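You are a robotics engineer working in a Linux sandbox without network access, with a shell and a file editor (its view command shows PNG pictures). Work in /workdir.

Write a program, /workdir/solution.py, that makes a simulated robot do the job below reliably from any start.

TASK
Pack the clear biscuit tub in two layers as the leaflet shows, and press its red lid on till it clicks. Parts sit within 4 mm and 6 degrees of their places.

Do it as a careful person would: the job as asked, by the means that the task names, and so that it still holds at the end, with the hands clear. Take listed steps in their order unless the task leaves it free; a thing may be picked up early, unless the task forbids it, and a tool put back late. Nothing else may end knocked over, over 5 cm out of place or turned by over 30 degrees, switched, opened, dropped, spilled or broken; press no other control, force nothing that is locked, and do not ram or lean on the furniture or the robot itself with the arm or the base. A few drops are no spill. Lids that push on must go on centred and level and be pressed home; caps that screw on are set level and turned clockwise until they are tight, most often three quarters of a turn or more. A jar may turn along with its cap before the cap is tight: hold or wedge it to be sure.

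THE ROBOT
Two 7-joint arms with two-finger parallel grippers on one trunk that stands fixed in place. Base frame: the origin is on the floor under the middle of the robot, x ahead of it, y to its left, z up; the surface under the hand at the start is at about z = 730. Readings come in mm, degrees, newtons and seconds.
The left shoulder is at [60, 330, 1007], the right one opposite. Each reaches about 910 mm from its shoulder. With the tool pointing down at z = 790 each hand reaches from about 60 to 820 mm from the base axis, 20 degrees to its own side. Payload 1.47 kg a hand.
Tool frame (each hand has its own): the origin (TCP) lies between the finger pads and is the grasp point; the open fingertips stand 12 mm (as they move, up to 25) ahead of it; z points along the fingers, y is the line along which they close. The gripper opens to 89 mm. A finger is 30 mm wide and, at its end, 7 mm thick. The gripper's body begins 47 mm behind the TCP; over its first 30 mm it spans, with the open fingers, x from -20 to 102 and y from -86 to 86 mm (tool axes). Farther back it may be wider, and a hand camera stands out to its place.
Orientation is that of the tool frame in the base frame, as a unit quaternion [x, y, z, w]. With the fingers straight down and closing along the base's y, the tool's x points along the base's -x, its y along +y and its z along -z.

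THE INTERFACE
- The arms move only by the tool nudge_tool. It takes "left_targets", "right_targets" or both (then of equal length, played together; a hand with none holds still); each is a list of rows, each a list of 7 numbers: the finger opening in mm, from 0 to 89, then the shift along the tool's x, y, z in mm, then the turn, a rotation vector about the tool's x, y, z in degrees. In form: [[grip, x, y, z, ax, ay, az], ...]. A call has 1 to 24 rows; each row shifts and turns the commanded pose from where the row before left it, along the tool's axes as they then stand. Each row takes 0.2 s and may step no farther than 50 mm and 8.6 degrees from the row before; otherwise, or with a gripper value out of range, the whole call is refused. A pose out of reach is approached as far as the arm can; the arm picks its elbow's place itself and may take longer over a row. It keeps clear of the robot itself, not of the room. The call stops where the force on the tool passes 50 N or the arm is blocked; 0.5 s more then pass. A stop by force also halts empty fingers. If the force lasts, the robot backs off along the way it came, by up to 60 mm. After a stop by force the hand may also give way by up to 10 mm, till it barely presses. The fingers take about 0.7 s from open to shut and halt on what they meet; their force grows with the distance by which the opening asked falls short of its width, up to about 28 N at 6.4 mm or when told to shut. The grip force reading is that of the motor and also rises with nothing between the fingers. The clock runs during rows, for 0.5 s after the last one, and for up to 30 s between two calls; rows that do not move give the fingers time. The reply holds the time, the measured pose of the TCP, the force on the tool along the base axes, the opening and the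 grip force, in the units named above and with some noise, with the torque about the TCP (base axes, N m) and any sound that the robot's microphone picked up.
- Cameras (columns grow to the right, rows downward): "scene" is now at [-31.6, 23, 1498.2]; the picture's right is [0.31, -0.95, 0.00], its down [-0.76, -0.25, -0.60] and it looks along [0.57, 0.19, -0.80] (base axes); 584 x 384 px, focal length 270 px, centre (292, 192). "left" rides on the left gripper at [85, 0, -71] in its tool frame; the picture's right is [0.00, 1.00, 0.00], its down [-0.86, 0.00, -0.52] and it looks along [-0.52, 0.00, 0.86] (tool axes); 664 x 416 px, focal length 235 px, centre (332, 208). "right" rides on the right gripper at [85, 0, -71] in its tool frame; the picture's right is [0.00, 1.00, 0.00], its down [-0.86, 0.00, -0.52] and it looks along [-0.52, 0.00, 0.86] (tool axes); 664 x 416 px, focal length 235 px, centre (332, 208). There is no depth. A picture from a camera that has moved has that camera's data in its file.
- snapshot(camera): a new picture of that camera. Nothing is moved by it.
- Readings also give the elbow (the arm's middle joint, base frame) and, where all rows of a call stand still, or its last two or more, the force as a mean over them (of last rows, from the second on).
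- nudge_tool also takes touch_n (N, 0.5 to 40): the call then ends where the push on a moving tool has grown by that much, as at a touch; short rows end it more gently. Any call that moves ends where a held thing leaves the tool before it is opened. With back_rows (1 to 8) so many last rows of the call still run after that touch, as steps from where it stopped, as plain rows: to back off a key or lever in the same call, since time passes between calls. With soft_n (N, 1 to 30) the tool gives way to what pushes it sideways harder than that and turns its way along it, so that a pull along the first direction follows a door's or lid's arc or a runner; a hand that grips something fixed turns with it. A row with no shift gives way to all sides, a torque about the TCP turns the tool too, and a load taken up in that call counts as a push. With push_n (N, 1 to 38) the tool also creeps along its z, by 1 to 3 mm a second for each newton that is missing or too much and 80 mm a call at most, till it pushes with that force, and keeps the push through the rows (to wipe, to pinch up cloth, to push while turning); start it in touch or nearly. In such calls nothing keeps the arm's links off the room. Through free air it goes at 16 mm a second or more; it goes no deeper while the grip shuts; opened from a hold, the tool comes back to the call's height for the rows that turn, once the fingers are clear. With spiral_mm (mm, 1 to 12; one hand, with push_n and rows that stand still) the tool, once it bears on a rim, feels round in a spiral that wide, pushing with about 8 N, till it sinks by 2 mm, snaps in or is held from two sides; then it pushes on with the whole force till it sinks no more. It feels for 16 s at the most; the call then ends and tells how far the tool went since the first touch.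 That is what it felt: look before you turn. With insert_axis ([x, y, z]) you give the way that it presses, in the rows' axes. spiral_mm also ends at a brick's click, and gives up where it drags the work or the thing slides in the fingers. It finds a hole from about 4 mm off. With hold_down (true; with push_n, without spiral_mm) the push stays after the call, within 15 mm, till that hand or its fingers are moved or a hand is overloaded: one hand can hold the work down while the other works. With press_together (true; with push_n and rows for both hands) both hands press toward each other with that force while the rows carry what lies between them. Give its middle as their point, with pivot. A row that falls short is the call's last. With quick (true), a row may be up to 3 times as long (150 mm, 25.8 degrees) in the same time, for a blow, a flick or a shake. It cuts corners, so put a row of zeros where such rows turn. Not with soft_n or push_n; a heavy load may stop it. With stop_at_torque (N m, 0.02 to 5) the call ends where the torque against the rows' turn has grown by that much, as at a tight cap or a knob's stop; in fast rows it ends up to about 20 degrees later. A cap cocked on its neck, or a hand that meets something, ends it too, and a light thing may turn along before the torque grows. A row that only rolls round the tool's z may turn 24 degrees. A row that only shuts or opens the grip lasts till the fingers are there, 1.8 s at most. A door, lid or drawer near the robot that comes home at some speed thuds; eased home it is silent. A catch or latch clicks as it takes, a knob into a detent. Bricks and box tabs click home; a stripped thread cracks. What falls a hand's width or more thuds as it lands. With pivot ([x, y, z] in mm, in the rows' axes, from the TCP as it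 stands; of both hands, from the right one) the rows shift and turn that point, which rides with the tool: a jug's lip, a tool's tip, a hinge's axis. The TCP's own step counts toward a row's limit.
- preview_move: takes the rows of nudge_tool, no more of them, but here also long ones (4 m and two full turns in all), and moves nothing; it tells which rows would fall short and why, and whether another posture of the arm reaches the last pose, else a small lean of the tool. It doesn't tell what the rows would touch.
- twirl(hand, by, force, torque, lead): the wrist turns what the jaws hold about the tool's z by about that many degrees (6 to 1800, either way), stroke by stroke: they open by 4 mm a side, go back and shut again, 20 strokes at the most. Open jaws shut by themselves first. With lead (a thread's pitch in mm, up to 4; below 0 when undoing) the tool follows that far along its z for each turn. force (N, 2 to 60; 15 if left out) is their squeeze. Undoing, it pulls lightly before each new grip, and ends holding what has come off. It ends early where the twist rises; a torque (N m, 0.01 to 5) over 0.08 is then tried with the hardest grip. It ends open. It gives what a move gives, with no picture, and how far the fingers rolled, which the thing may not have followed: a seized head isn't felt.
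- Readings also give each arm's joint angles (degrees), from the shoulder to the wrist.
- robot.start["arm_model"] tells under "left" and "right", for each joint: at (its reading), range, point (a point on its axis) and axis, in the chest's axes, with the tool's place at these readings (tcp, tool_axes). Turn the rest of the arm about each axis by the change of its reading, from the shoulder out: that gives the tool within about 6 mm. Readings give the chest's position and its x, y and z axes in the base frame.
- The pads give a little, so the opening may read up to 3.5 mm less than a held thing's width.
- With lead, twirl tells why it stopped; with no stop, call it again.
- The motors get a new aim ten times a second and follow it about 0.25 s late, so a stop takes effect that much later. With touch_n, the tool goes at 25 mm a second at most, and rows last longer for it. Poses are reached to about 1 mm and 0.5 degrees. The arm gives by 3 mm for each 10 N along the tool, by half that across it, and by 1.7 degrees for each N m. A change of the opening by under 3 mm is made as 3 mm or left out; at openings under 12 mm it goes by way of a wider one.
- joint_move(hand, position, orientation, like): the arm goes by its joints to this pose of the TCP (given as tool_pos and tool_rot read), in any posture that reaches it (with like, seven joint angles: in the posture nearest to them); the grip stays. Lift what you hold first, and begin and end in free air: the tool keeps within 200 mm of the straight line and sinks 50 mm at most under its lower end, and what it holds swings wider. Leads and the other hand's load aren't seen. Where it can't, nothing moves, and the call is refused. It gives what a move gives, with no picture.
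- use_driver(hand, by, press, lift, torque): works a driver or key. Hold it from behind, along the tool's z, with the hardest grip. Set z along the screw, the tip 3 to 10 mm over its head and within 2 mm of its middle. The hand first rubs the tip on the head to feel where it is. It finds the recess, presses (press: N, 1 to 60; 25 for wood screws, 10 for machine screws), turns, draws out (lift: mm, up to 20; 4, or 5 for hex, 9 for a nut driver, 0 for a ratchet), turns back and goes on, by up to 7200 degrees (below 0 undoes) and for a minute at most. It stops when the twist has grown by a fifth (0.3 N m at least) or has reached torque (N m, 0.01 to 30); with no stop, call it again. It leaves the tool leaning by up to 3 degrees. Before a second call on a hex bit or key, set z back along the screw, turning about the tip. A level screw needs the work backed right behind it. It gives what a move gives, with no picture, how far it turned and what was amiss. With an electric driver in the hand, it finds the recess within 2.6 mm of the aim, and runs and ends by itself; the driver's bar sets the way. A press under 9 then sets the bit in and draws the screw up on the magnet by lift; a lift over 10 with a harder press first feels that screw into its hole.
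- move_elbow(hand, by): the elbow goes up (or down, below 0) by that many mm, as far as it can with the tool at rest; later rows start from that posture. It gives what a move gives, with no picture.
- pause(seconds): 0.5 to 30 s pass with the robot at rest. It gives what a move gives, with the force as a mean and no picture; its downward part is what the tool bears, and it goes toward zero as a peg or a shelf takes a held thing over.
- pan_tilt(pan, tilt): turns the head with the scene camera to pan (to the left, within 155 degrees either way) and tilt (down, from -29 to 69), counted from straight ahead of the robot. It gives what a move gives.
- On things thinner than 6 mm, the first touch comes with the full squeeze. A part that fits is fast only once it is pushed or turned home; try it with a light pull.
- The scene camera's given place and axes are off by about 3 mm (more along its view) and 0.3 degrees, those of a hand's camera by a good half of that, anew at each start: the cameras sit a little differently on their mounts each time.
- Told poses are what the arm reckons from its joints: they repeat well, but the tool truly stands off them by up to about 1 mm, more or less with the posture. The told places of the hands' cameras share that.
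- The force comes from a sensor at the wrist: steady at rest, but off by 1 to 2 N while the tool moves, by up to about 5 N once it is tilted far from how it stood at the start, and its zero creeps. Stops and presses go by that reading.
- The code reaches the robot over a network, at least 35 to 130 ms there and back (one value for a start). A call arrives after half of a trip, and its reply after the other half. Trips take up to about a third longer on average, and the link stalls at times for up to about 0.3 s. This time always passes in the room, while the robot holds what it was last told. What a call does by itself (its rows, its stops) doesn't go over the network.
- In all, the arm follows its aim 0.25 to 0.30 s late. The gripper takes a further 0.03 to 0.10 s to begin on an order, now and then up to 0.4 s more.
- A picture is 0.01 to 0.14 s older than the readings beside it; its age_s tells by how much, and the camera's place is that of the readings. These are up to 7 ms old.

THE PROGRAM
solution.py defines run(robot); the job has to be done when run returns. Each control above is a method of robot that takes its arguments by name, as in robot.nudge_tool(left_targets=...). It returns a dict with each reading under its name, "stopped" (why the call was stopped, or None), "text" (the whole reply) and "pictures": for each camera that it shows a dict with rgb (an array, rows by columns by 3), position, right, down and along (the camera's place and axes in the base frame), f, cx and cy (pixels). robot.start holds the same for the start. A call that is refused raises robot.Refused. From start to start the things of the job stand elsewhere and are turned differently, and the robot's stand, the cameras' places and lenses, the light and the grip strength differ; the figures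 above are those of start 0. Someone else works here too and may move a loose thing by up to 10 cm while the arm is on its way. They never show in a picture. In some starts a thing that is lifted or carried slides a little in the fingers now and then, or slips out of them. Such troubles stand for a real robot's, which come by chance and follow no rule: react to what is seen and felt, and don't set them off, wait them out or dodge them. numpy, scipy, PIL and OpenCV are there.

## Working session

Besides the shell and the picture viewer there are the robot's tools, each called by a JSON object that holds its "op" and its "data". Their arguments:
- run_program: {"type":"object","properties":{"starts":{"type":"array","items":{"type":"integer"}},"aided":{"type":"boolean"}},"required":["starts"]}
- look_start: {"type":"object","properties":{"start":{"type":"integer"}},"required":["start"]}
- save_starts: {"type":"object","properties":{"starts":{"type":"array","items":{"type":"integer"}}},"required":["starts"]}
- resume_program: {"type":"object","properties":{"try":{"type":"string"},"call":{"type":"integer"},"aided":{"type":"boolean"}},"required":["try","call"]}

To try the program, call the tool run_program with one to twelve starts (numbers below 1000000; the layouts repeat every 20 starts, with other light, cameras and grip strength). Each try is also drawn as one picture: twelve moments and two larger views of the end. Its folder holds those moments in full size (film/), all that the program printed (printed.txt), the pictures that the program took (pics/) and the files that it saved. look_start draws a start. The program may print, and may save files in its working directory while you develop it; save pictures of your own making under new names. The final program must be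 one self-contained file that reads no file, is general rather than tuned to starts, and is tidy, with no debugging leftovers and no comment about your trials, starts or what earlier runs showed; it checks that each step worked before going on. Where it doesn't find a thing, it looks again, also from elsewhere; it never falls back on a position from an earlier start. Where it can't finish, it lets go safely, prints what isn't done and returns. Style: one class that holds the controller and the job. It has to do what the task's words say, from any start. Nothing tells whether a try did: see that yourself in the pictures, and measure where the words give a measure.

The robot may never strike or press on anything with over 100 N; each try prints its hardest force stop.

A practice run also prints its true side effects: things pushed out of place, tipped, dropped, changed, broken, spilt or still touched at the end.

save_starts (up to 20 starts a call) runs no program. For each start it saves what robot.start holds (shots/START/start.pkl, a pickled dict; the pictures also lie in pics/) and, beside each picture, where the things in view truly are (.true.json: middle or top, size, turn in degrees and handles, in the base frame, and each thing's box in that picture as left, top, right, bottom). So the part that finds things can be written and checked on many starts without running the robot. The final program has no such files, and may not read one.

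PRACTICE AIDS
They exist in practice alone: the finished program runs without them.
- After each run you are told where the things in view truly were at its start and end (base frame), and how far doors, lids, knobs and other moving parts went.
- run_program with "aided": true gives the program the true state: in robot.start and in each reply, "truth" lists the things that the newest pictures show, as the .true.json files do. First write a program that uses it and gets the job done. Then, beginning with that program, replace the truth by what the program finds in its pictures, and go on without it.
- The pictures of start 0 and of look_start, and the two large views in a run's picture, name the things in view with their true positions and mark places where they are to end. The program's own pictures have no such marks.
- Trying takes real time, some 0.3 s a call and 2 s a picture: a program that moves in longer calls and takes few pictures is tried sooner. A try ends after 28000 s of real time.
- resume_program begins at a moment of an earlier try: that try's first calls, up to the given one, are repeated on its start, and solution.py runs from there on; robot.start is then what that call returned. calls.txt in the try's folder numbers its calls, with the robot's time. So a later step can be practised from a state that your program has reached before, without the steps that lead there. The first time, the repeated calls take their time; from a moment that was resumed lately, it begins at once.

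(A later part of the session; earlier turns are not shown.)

View /tmp/all_scene.png

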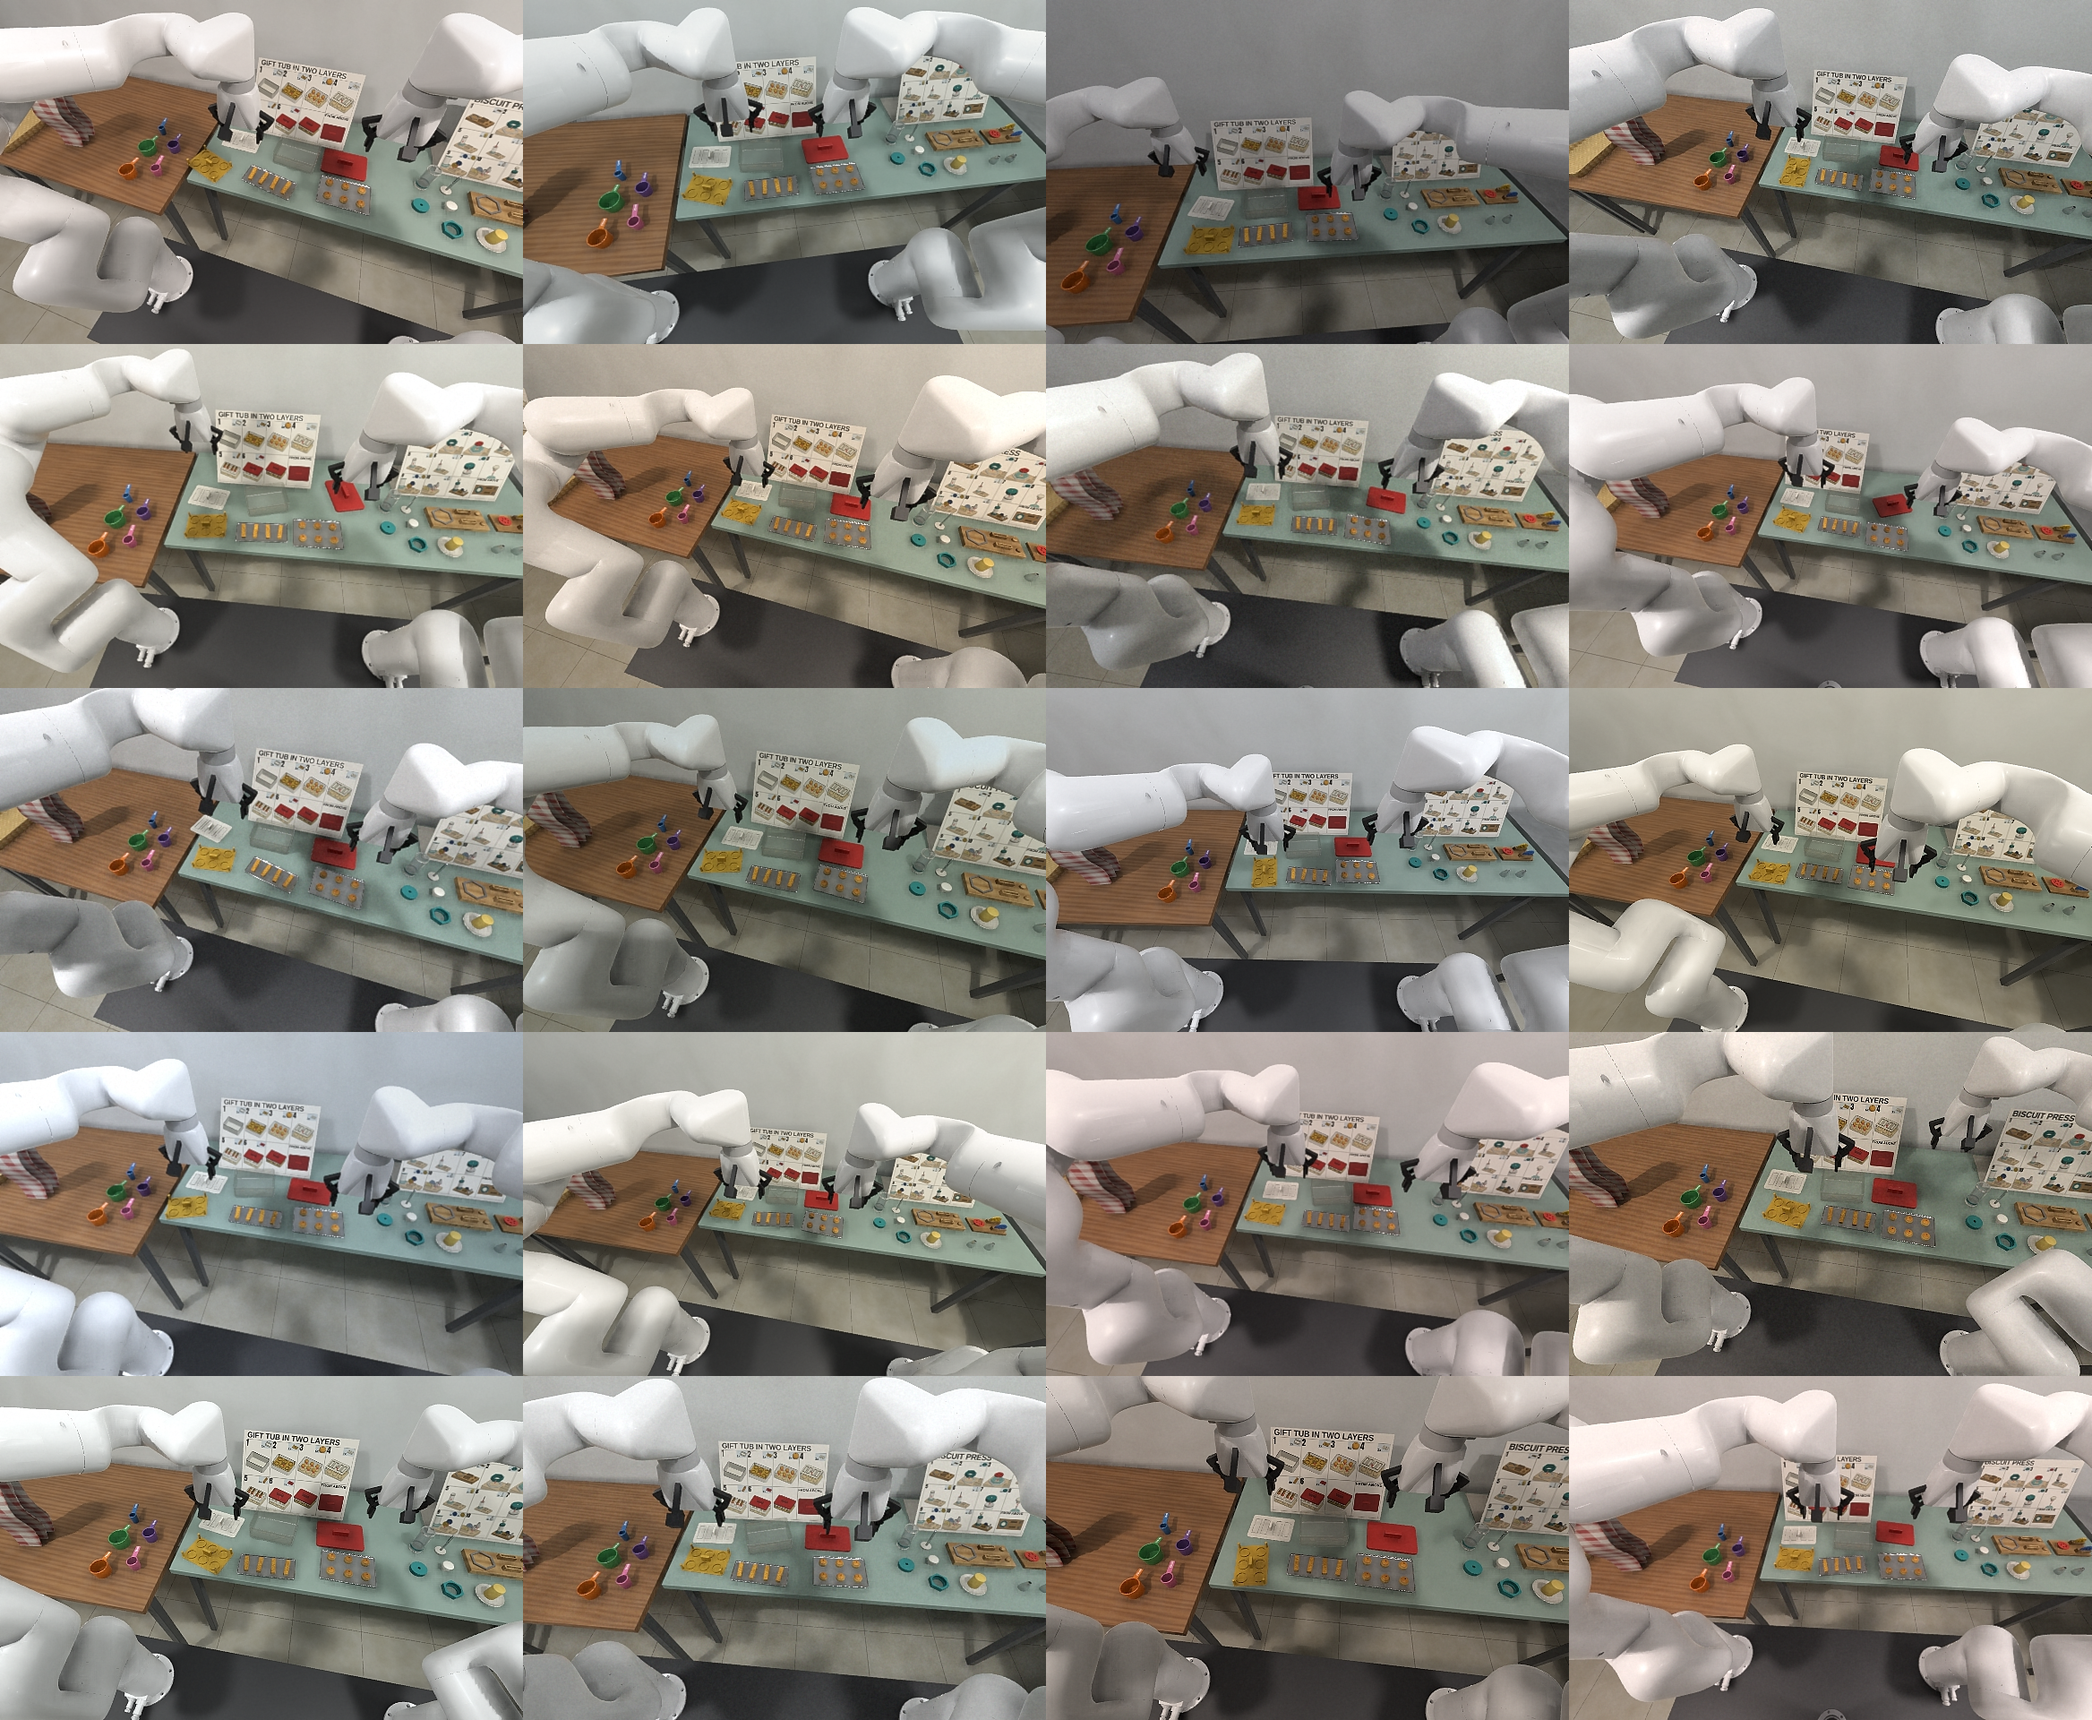

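View /tmp/a.png

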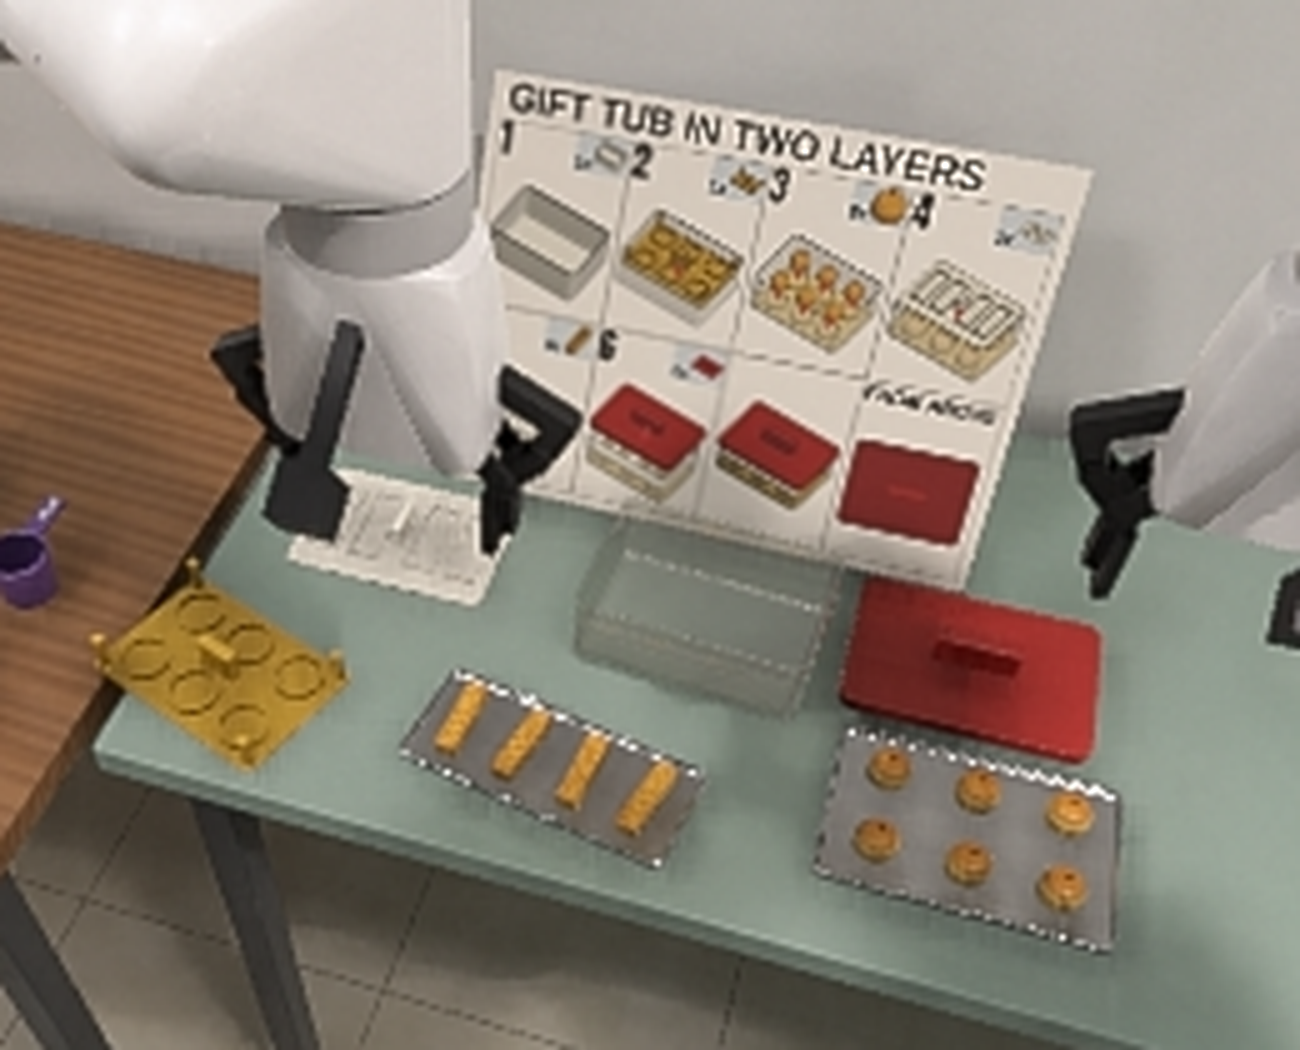

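```bash
mkdir -p /workdir/dev; cd /workdir; cat > dev/base.py <<'E'
import numpy as np, pickle
from scipy.spatial.transform import Rotation as Rot

def down(yaw=0.0, pitch=0.0):
    R=np.diag([-1.,1.,-1.])
    return Rot.from_euler('z',yaw,degrees=True).as_matrix()@Rot.from_euler('y',-pitch,degrees=True).as_matrix()@R

class Base:
    def __init__(s,robot):
        s.r=robot; s.last=robot.start
        s.grip={h:89.0 for h in('left','right')}
        s.log=[]
    def pose(s,h):
        return np.array(s.last[h+'_tool_pos'],float), Rot.from_quat(s.last[h+'_tool_rot']).as_matrix()
    def rows(s,h,p,R,g,step=45,turn=8.0):
        p0,R0=s.pose(h)
        rv=Rot.from_matrix(R0.T@R).as_rotvec(degrees=True)
        n=int(max(1,np.ceil(np.linalg.norm(p-p0)/step),np.ceil(np.linalg.norm(rv)/turn)))
        out=[];Rk=R0
        for k in range(n):
            out.append([float(g),*map(float,Rk.T@(p-p0)/n),*map(float,rv/n)])
            Rk=Rk@Rot.from_rotvec(rv/n,degrees=True).as_matrix()
        return out
    def go(s,h,p,R=None,g=None,step=45,**kw):
        if g is not None: s.grip[h]=g
        if R is None: R=s.pose(h)[1]
        p=np.array(p,float)
        rows=s.rows(h,p,R,s.grip[h],step)
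        for i in range(0,len(rows),24):
            s.last=s.r.nudge_tool(**{h+'_targets':rows[i:i+24]},**kw)
        q,Q=s.pose(h)
        print(h,'t',s.last['time'],'to',p.round(1),'err',(q-p).round(1),np.round(Rot.from_matrix(Q@R.T).as_rotvec(degrees=True),1),'F',s.last[h+'_force'],'open',s.last[h+'_opening'],s.last[h+'_gripper_force'],'J',s.last[h+'_joint angles'],s.last['stopped'])
        return s.last
    def snap(s,c):
        r=s.r.snapshot(camera=c); s.last={**s.last,**r}
        s.log.append(r)
        return r['pictures'][c]
E
cat dev/base.py > solution.py; cat >> solution.py <<'E'
def run(robot):
    b=Base(robot)
    print(robot.start['truth'])
    r=b.go('right',[440,-300,1050],down())
    print(r.keys(), r['text'], r['pictures'].keys())
    b.go('left',[560,120,960],down(0,20)); b.snap('left')
    print(b.last['text'])
    b.go('left',[700,220,990],down(0,20)); b.snap('left')
    b.go('left',[700,30,990],down(0,20)); b.snap('left')
    b.go('left',[680,30,900],down(0,20)); b.snap('left')
    b.go('left',[680,220,900],down(0,20)); b.snap('left')
    b.go('left',[660,334,850],down(0)); b.snap('left')
    b.go('left',[660,334,790],down(0)); b.snap('left')
    b.go('left',[490,411,850],down(0)); b.snap('left')
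    b.go('left',[490,411,800],down(0)); b.snap('left')
    b.go('left',[484,159,850],down(0)); b.snap('left')
    b.go('left',[484,159,790],down(0)); b.snap('left')
    b.go('left',[484,159,900],down(0))
    b.go('left',[633,88,900],down(0)); b.snap('left')
    b.go('left',[633,88,830],down(0)); b.snap('left')
    b.go('left',[633,88,900],down(0))
    b.go('left',[450,350,1000],down(0))
    b.go('right',[516,-120,870],down(0)); b.snap('right')
    b.go('right',[516,-120,790],down(0)); b.snap('right')
    b.go('right',[660,-105,870],down(0)); b.snap('right')
    b.go('right',[660,-105,800],down(0)); b.snap('right')
    pickle.dump(b.log,open('log.pkl','wb'))
E
```

```text
(no output)
```

{"op": "run_program", "data": {"starts": [0], "aided": true}}

```text
start 0: the program ran to its end; ended at 39 s after 38 calls; force stops 0; side effects: none; picture: runs/002_start0/film.png
truly, at the start (base frame, mm): biscuit tub middle [633.0, 88.0, 761.0], turned -94.0 degrees; well insert middle [490.0, 411.0, 744.0], turned 70.0 degrees; ribbed insert middle [660.0, 334.0, 741.0], turned -90.0 degrees; pineapple biscuit middle [545.0, -61.0, 745.0], turned 90.0 degrees; pineapple biscuit middle [546.0, -120.0, 745.0], turned 130.0 degrees; pineapple biscuit middle [546.0, -179.0, 745.0], turned 170.0 degrees; pineapple biscuit middle [487.0, -61.0, 745.0], turned -150.0 degrees; pineapple biscuit middle [487.0, -120.0, 745.0], turned -110.0 degrees; pineapple biscuit middle [487.0, -179.0, 745.0], turned -70.0 degrees; cheese stick middle [496.0, 229.0, 741.0], turned -95.0 degrees; cheese stick middle [488.0, 183.0, 741.0], turned -104.0 degrees; cheese stick middle [480.0, 136.0, 741.0], turned -97.0 degrees; cheese stick middle [472.0, 90.0, 741.0], turned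 -106.0 degrees; tub lid middle [660.0, -105.0, 747.0], turned -90.0 degrees; cheese stick sheet middle [484.0, 159.0, 734.0], turned -100.0 degrees; biscuit sheet middle [516.0, -120.0, 734.0], turned -90.0 degrees
truly, at the end (base frame, mm): biscuit tub middle [633.0, 88.0, 761.0], turned -94.0 degrees; well insert middle [490.0, 411.0, 744.0], turned 70.0 degrees; ribbed insert middle [660.0, 334.0, 741.0], turned -90.0 degrees; pineapple biscuit middle [545.0, -61.0, 745.0], turned 90.0 degrees; pineapple biscuit middle [546.0, -120.0, 745.0], turned 130.0 degrees; pineapple biscuit middle [546.0, -179.0, 745.0], turned 170.0 degrees; pineapple biscuit middle [487.0, -61.0, 745.0], turned -150.0 degrees; pineapple biscuit middle [487.0, -120.0, 745.0], turned -110.0 degrees; pineapple biscuit middle [487.0, -179.0, 745.0], turned -70.0 degrees; cheese stick middle [496.0, 229.0, 741.0], turned -95.0 degrees; cheese stick middle [488.0, 183.0, 741.0], turned -104.0 degrees; cheese stick middle [480.0, 136.0, 741.0], turned -97.0 degrees; cheese stick middle [472.0, 90.0, 741.0], turned -106.0 degrees; tub lid middle [660.0, -105.0, 747.0], turned -90.0 degrees; biscuit sheet middle [516.0, -120.0, 734.0], turned -90.0 degrees; leaflet middle [829.0, 120.0, 863.0], turned -90.0 degrees
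r [-0.4 -1.  -1.3] [-0.2  0.3 -0. ] F [-0.1, -0.2, 0.1] open 88.8 0.0 J [26.6, 23.1, -17.2, 106.2, 5.4, 32.3, -172.2] None
left t 14.2 to [660. 334. 850.] err [ 0.9 -1.1 -0.3] [ 0.1 -0.1  0. ] F [-0.1, 0.1, -0.1] open 88.8 0.2 J [-10.4, 32.4, 12.5, 92.9, -8.2, 55.4, -175.1] None
left t 16.3 to [660. 334. 790.] err [-0.3  1.7  0.2] [0.  0.2 0. ] F [-0.1, 0.1, 0.1] open 88.8 0.0 J [-10.5, 37.7, 11.9, 94.9, -9.7, 48.7, -174.5] None
left t 18.3 to [490. 411. 850.] err [-0.8 -0.5 -1. ] [ 0.  -0.5  0.1] F [-0.2, -0.1, 0.0] open 88.8 0.1 J [-85.7, 14.7, 75.8, 133.4, -20.4, 44.3, -175.4] None
left t 19.7 to [490. 411. 800.] err [0.  0.1 0.7] [-0.3  0.1  0.1] F [0.0, -0.1, 0.1] open 88.8 0.1 J [-74.9, 24.1, 63.9, 133.4, -33.7, 40.8, -166.3] None
left t 21.8 to [484. 159. 850.] err [-0.9  0.6 -0.5] [0.3 0.1 0.1] F [0.2, 0.3, -0.2] open 88.8 0.0 J [-46.0, 20.7, 70.3, 128.0, -26.8, 48.2, -138.2] None
left t 23.4 to [484. 159. 790.] err [-0.3 -1.3 -0.8] [-0.1  0.  -0.5] F [0.1, -0.1, 0.0] open 88.8 0.1 J [-35.9, 28.3, 58.2, 129.1, -37.4, 41.4, -131.6] None
left t 25.0 to [484. 159. 900.] err [0.2 0.1 0.6] [0.  0.1 0.2] F [0.0, 0.0, -0.1] open 88.8 0.0 J [-56.9, 14.1, 81.7, 125.2, -17.3, 54.0, -144.9] None
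left t 26.6 to [633.  88. 900.] err [ 0.4 -0.1 -0.8] [ 0.   0.2 -0.3] F [-0.3, -0.2, -0.3] open 88.8 0.1 J [-12.5, 44.9, 52.3, 80.4, -35.8, 72.2, -137.8] None
left t 27.9 to [633.  88. 830.] err [ 0.6 -0.1  1.4] [-0.1 -0.2  0.3] F [0.0, -0.2, 0.6] open 88.8 0.0 J [-11.9, 48.9, 48.8, 85.0, -39.2, 63.9, -135.1] None
left t 30.0 to [633.  88. 900.] err [-0.8  0.5 -1.3] [-0.1 -0.2 -0.2] F [-0.1, -0.1, -0.1] open 88.8 0.2 J [-13.4, 44.8, 53.2, 81.5, -36.5, 71.6, -137.2] None
left t 32.7 to [ 450.  350. 1000.] err [-0.6 -1.3  1.6] [ 0.3 -0.2  0.1] F [-0.1, 0.1, -0.1] open 88.8 0.1 J [-114.5, 33.9, 124.1, 126.7, -28.8, 75.7, -157.6] None
right t 34.7 to [ 516. -120.  870.] err [0.  0.2 0.4] [-0.1  0.2 -0.1] F [0.2, 0.2, -0.1] open 88.8 0.0 J [146.6, -26.3, -116.4, 116.5, -29.0, 55.0, -134.7] None
right t 36.0 to [ 516. -120.  790.] err [ 0.1 -0.1 -1.2] [0.1 0.1 0. ] F [-0.2, 0.0, -0.3] open 88.8 0.1 J [154.6, -34.4, -127.1, 118.7, -38.7, 45.9, -128.7] None
right t 37.8 to [ 660. -105.  870.] err [-0.9  0.4  1.2] [0.1 0.  0. ] F [0.1, 0.1, 0.2] open 88.8 0.2 J [167.5, -50.4, -128.3, 76.3, -39.5, 71.7, -139.1] None
right t 39.1 to [ 660. -105.  800.] err [ 0.4 -0.2  0.7] [ 0.1  0.  -0.1] F [-0.1, 0.3, 0.5] open 88.8 0.0 J [167.5, -56.3, -130.1, 79.1, -44.5, 65.0, -136.5] None
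```

```bash
cd /workdir; ls -R runs | head -120; head -c 7000 runs/002_start0/printed.txt | tail -c 4500; cat runs/002_start0/calls.txt
```

```text
runs:
002_start0

runs/002_start0:
calls.txt
film
film.png
log.pkl
pics
printed.txt
solution.py

runs/002_start0/film:
00_0s.png
01_6s.png
02_6s.png
03_12s.png
04_18s.png
05_18s.png
06_23s.png
07_23s.png
08_30s.png
09_36s.png
10_36s.png
11_39s.png

runs/002_start0/pics:
000_left.json
000_left.png
000_right.json
000_right.png
000_scene.json
000_scene.png
003_left.json
003_left.png
006_left.json
006_left.png
008_left.json
008_left.png
010_left.json
010_left.png
013_left.json
013_left.png
015_left.json
015_left.png
017_left.json
017_left.png
020_left.json
020_left.png
022_left.json
022_left.png
024_left.json
024_left.png
027_left.json
027_left.png
030_left.json
030_left.png
032_left.json
032_left.png
037_right.json
037_right.png
040_right.json
040_right.png
042_right.json
042_right.png
044_right.json
044_right.png
 -0.2  0. ] F [0.2, 0.2, 0.0] open 88.8 0.0 J [73.4, -37.0, -51.9, 121.0, -28.4, 84.5, -149.3] None
dict_keys(['stopped', 'text', 'time', 'left_tool_pos', 'left_tool_rot', 'left_force', 'left_moment', 'left_opening', 'left_gripper_force', 'left_joint angles', 'left_elbow', 'right_tool_pos', 'right_tool_rot', 'right_force', 'right_moment', 'right_opening', 'right_gripper_force', 'right_joint angles', 'right_elbow', "right joints allow a turn about the tool's z of", 'chest position', 'chest axes', 'head pan, tilt', 'truth', 'pictures']) time: 1.5
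left_tool_pos: [407.3, 219.6, 1039.1]
left_tool_rot: [0.001, 1.0, 0.0, 0.0]
left_force: [-0.2, 0.0, 0.0]
left_moment: [0.0, -0.03, -0.01]
left_opening: 88.8
left_gripper_force: 0.1
left_joint angles: [70.1, -31.9, -41.4, 126.1, -20.8, 79.5, -142.8]
left_elbow: [51.0, 456.0, 1277.1]
right_tool_pos: [439.8, -300.3, 1050.2]
right_tool_rot: [0.0, 1.0, 0.002, 0.002]
right_force: [0.2, 0.2, 0.0]
right_moment: [-0.03, 0.04, -0.02]
right_opening: 88.8
right_gripper_force: 0.0
right_joint angles: [73.4, -37.0, -51.9, 121.0, -28.4, 84.5, -149.3]
right_elbow: [56.8, -486.0, 1260.1]
right joints allow a turn about the tool's z of: [350.0, -60.0]
chest position: [0.1, -0.1, 1007.2]
chest axes: [[1.0, -0.0001, 0.0], [0.0001, 1.0, 0.0], [0.0, 0.0, 1.0]]
head pan, tilt: [18.1, 53.0] dict_keys([])
left t 3.4 to [560. 120. 960.] err [ 0.4  0.1 -0.3] [ 0.1 -0.   0.2] F [-0.2, -0.2, -0.2] open 88.8 0.0 J [76.3, 4.5, -51.9, 121.3, -8.1, 38.1, -149.2] None
taken
left t 5.9 to [700. 220. 990.] err [-0.2 -2.2  0.8] [ 0.1 -0.1 -0.3] F [0.1, 0.0, 0.0] open 88.8 0.0 J [33.2, 22.0, -26.4, 93.6, 8.5, 46.9, -174.8] None
left t 7.8 to [700.  30. 990.] err [ 0.3  0.6 -0.5] [ 0.1 -0.   0.1] F [-0.1, 0.4, 0.3] open 88.8 0.1 J [43.4, 36.3, -23.6, 71.7, 5.8, 56.4, -156.1] None
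left t 10.1 to [680.  30. 900.] err [-0.1  0.8  1.2] [ 0. -0.  0.] F [-0.1, 0.0, -0.1] open 88.8 0.1 J [46.5, 36.2, -23.8, 86.9, 6.5, 41.6, -155.1] None
left t 11.9 to [680. 220. 900.] err [-0.4 -1.  -1.3] [-0.2  0.3 -0. ] F [-0.1, -0.2, 0.1] open 88.8 0.0 J [26.6, 23.1, -17.2, 106.2, 5.4, 32.3, -172.2] None
left t 14.2 to [660. 334. 850.] err [ 0.9 -1.1 -0.3] [ 0.1 -0.1  0. ] F [-0.1, 0.1, -0.1] open 88.8 0.2 J [-10.4, 32.4, 12.5, 92.9, -8.2, 55.4, -175.1] None
left t 16.3 to [660. 334. 790.] err [-0.3  1.7  0.2] [0.  0.2 0. ] F [-0.1, 0.1, 0.1] open 88.8 0.0 J [-10.5, 37.7, 11.9, 94.9, -9.7, 48.7, -174.5] None
left t 18.3 to [490. 411. 850.] err [-0.8 -0.5 -1. ] [ 0.  -0.5  0.1] F [-0.2, -0.1, 0.0] open 88.8 0.1 J [-85.7, 14.7, 75.8, 133.4, -20.4, 44.3, -175.4] None
left t 19.7 to [490. 411. 800.] err [0.  0.1 0.7] [-0.3  0.1  0.1] F [0.0, -0.1, 0.1] open 88.8 0.1 J [-74.9, 24.1, 63.9, 133.4, -33.7, 40.8, -166.3] None
left t 21.8 to [484. 159. 850.] err [-0.9  0.6 -0.5] [0.3 0.1 0.1] F [0.2, 0.3, -0.2] open 88.8 0.0 J [-46.0, 20.7, 70.3, 128.0, -26.8, 48.2, -138.2] None
left t 23.4 to [484. 159. 790.] err [-0.3 -1.3 -0.8] [-0.1  0.  -0.5] F [0.1, -0.1, 0.0] open 88.8 0.1 J [-35.9, 28.3, 58.2, 129.1, -37.4, 41.4, -131.6] None
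left t 25.0 to [484. 159. 900.] err [0.2 0.1 0.6] [0.  0.1 0.2] F [0.0, 0.0, -0.1] open 88.8 0.0 J [-56.9, 14.1, 81.7, 125.2, -17.3, 54.0, -144.9] None
left t 26.6 to [633.  88. 900.] err [ 0.4 -0.1 -0.8] [ 0.   0.2 -0.3] F [-0.3, -0.2, -0.3] open 88.8 0.1 J [-12.5, 44.9, 52.3, 80.4, -35.8, 72.2, -137.8] None
left t 27.9 to [633.  88. 830.] err [ 0.6 -0.1  1.4] [-0.1 -0.2  0.3] F [0.0, -0.2, 0.6] open 88.8 0.0 J [-11.9, 48.9, 48.8, 85.0, -39.2, 63.9, -135.1] None
left t 30.0 to [633.  88. 900.] err [-0.8  0.5 -1.3] [-0.1 -0.2 -0.2] F [-0.1, -0.1, -0.1] open 88.8 0.2 J [-13.4, 44.8, 53.2, 81.5, -36.5, 71.6, -137.2] None
left t 32.7 to [ 450.  350. 1000.] err [-0.6 -1.3  1.6] [ 0.3 -0.2  0.1] F [-0.1, 0.1, -0.1] open 88.8 0.1 J [-114.5, 33.9, 124.1, 126.7, -28.8, 75.7, -157.6] None
right t 34.7 to [ 516. -120.  870.] err [0.  0.2 0.4] [-0.1  0.2 -0.1] F [0.2, 0.2, -0.1] open 88.8 0.0 J [146.6, -26.3, -116.4, 116.5, -29.0, 55.0, -134.7] None
right t 36.0 to [ 516. -120.  790.] err [ 0.1 -0.1 -1.2] [0.1 0.1 0. ] F [-0.2, 0.0, -0.3] open 88.8 0.1 J [154.6, -34.4, -127.1, 118.7, -38.7, 45.9, -128.7] None
right t 37.8 to [ 660. -105.  870.] err [-0.9  0.4  1.2] [0.1 0.  0. ] F [0.1, 0.1, 0.2] open 88.8 0.2 J [167.5, -50.4, -128.3, 76.3, -39.5, 71.7, -139.1] None
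right t 39.1 to [ 660. -105.  800.] err [ 0.4 -0.2  0.7] [ 0.1  0.  -0.1] F [-0.1, 0.3, 0.5] open 88.8 0.0 J [167.5, -56.3, -130.1, 79.1, -44.5, 65.0, -136.5] None
1 1.5 s nudge_tool
2 3.4 s nudge_tool
3 3.6 s snapshot
4 5.9 s nudge_tool
5 6.1 s snapshot
6 7.8 s nudge_tool
7 8.0 s snapshot
8 10.1 s nudge_tool
9 10.2 s snapshot
10 11.9 s nudge_tool
11 12.1 s snapshot
12 14.2 s nudge_tool
13 14.4 s snapshot
14 16.3 s nudge_tool
15 16.4 s snapshot
16 18.3 s nudge_tool
17 18.4 s snapshot
18 19.7 s nudge_tool
19 19.8 s snapshot
20 21.8 s nudge_tool
21 21.9 s snapshot
22 23.4 s nudge_tool
23 23.5 s snapshot
24 25.0 s nudge_tool
25 26.6 s nudge_tool
26 26.8 s snapshot
27 27.9 s nudge_tool
28 28.1 s snapshot
29 30.0 s nudge_tool
30 32.7 s nudge_tool
31 34.7 s nudge_tool
32 34.9 s snapshot
33 36.0 s nudge_tool
34 36.1 s snapshot
35 37.8 s nudge_tool
36 37.9 s snapshot
37 39.1 s nudge_tool
38 39.3 s snapshot
```

View /workdir/runs/002_start0/film.png

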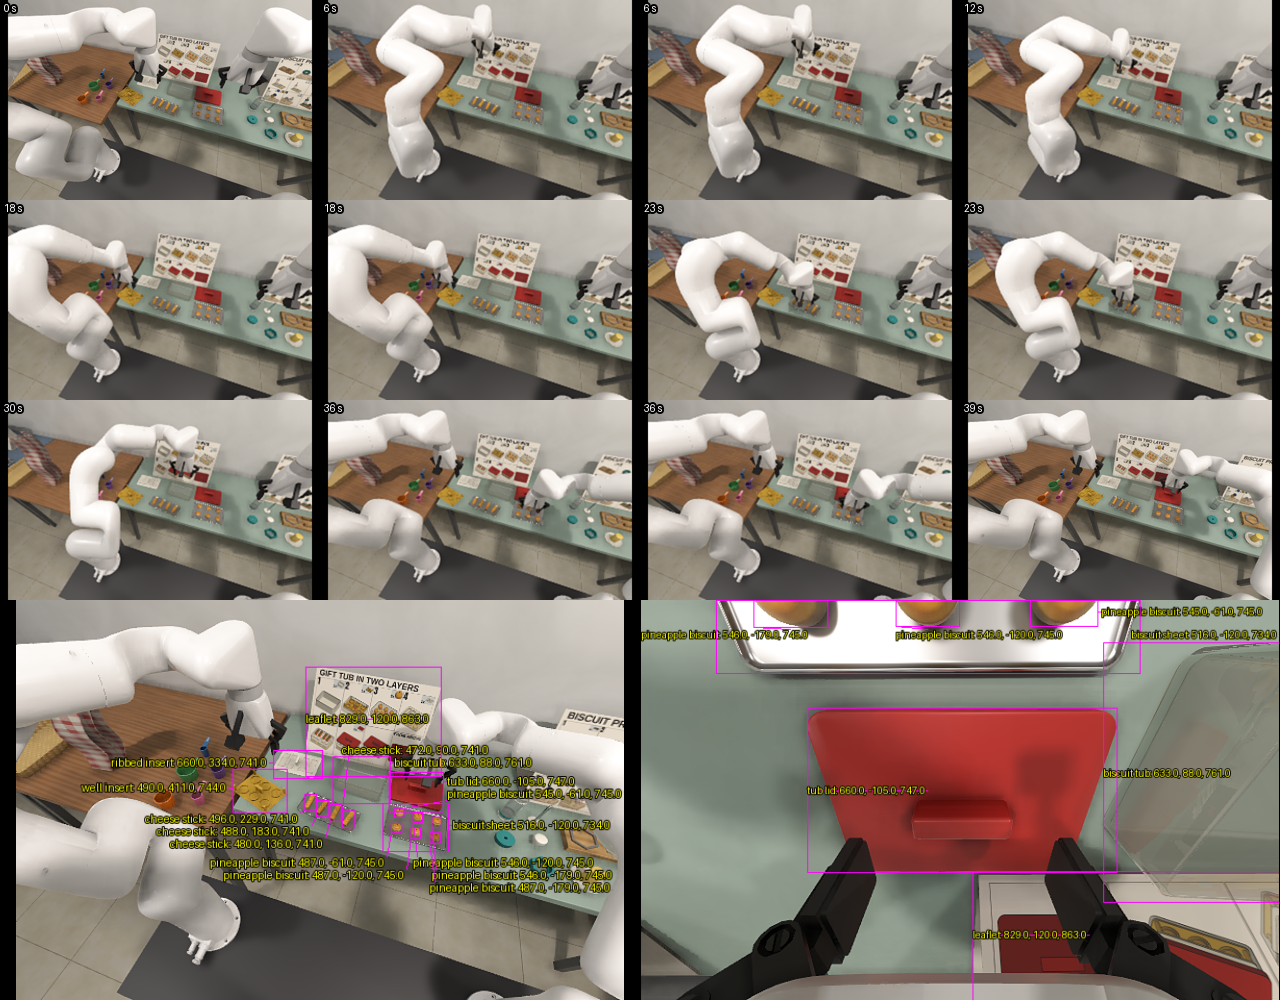

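```bash
cd /workdir; cat > dev/mont.py <<'E'
import sys
from PIL import Image, ImageDraw
def mont(files,out,cols=2,scale=1.5,rot=True,crop=None):
    ims=[]
    for f in files:
        im=Image.open(f).convert('RGB')
        if crop: im=im.crop(crop)
        if rot and 'scene' not in f: im=im.rotate(180)
        im=im.resize((int(im.width*scale),int(im.height*scale)),Image.LANCZOS)
        ImageDraw.Draw(im).text((4,4),f.split('/')[-1],fill=(255,0,255))
        ims.append(im)
    w=max(i.width for i in ims);h=max(i.height for i in ims)
    M=Image.new('RGB',(w*cols,h*((len(ims)+cols-1)//cols)))
    for k,i in enumerate(ims): M.paste(i,((k%cols)*w,(k//cols)*h))
    M.save(out)
if __name__=='__main__':
    mont(sys.argv[4:],sys.argv[1],int(sys.argv[2]),float(sys.argv[3]))
E
cd runs/002_start0/pics; python3 /workdir/dev/mont.py /tmp/a.png 2 1.5 003_left.png 006_left.png 008_left.png 010_left.png 013_left.png;  python3 /workdir/dev/mont.py /tmp/b.png 2 1.5 015_left.png 017_left.png 020_left.png 022_left.png 024_left.png 027_left.png; python3 /workdir/dev/mont.py /tmp/c.png 2 1.5 030_left.png 032_left.png 037_right.png 040_right.png 042_right.png 044_right.png
```

```text
(no output)
```

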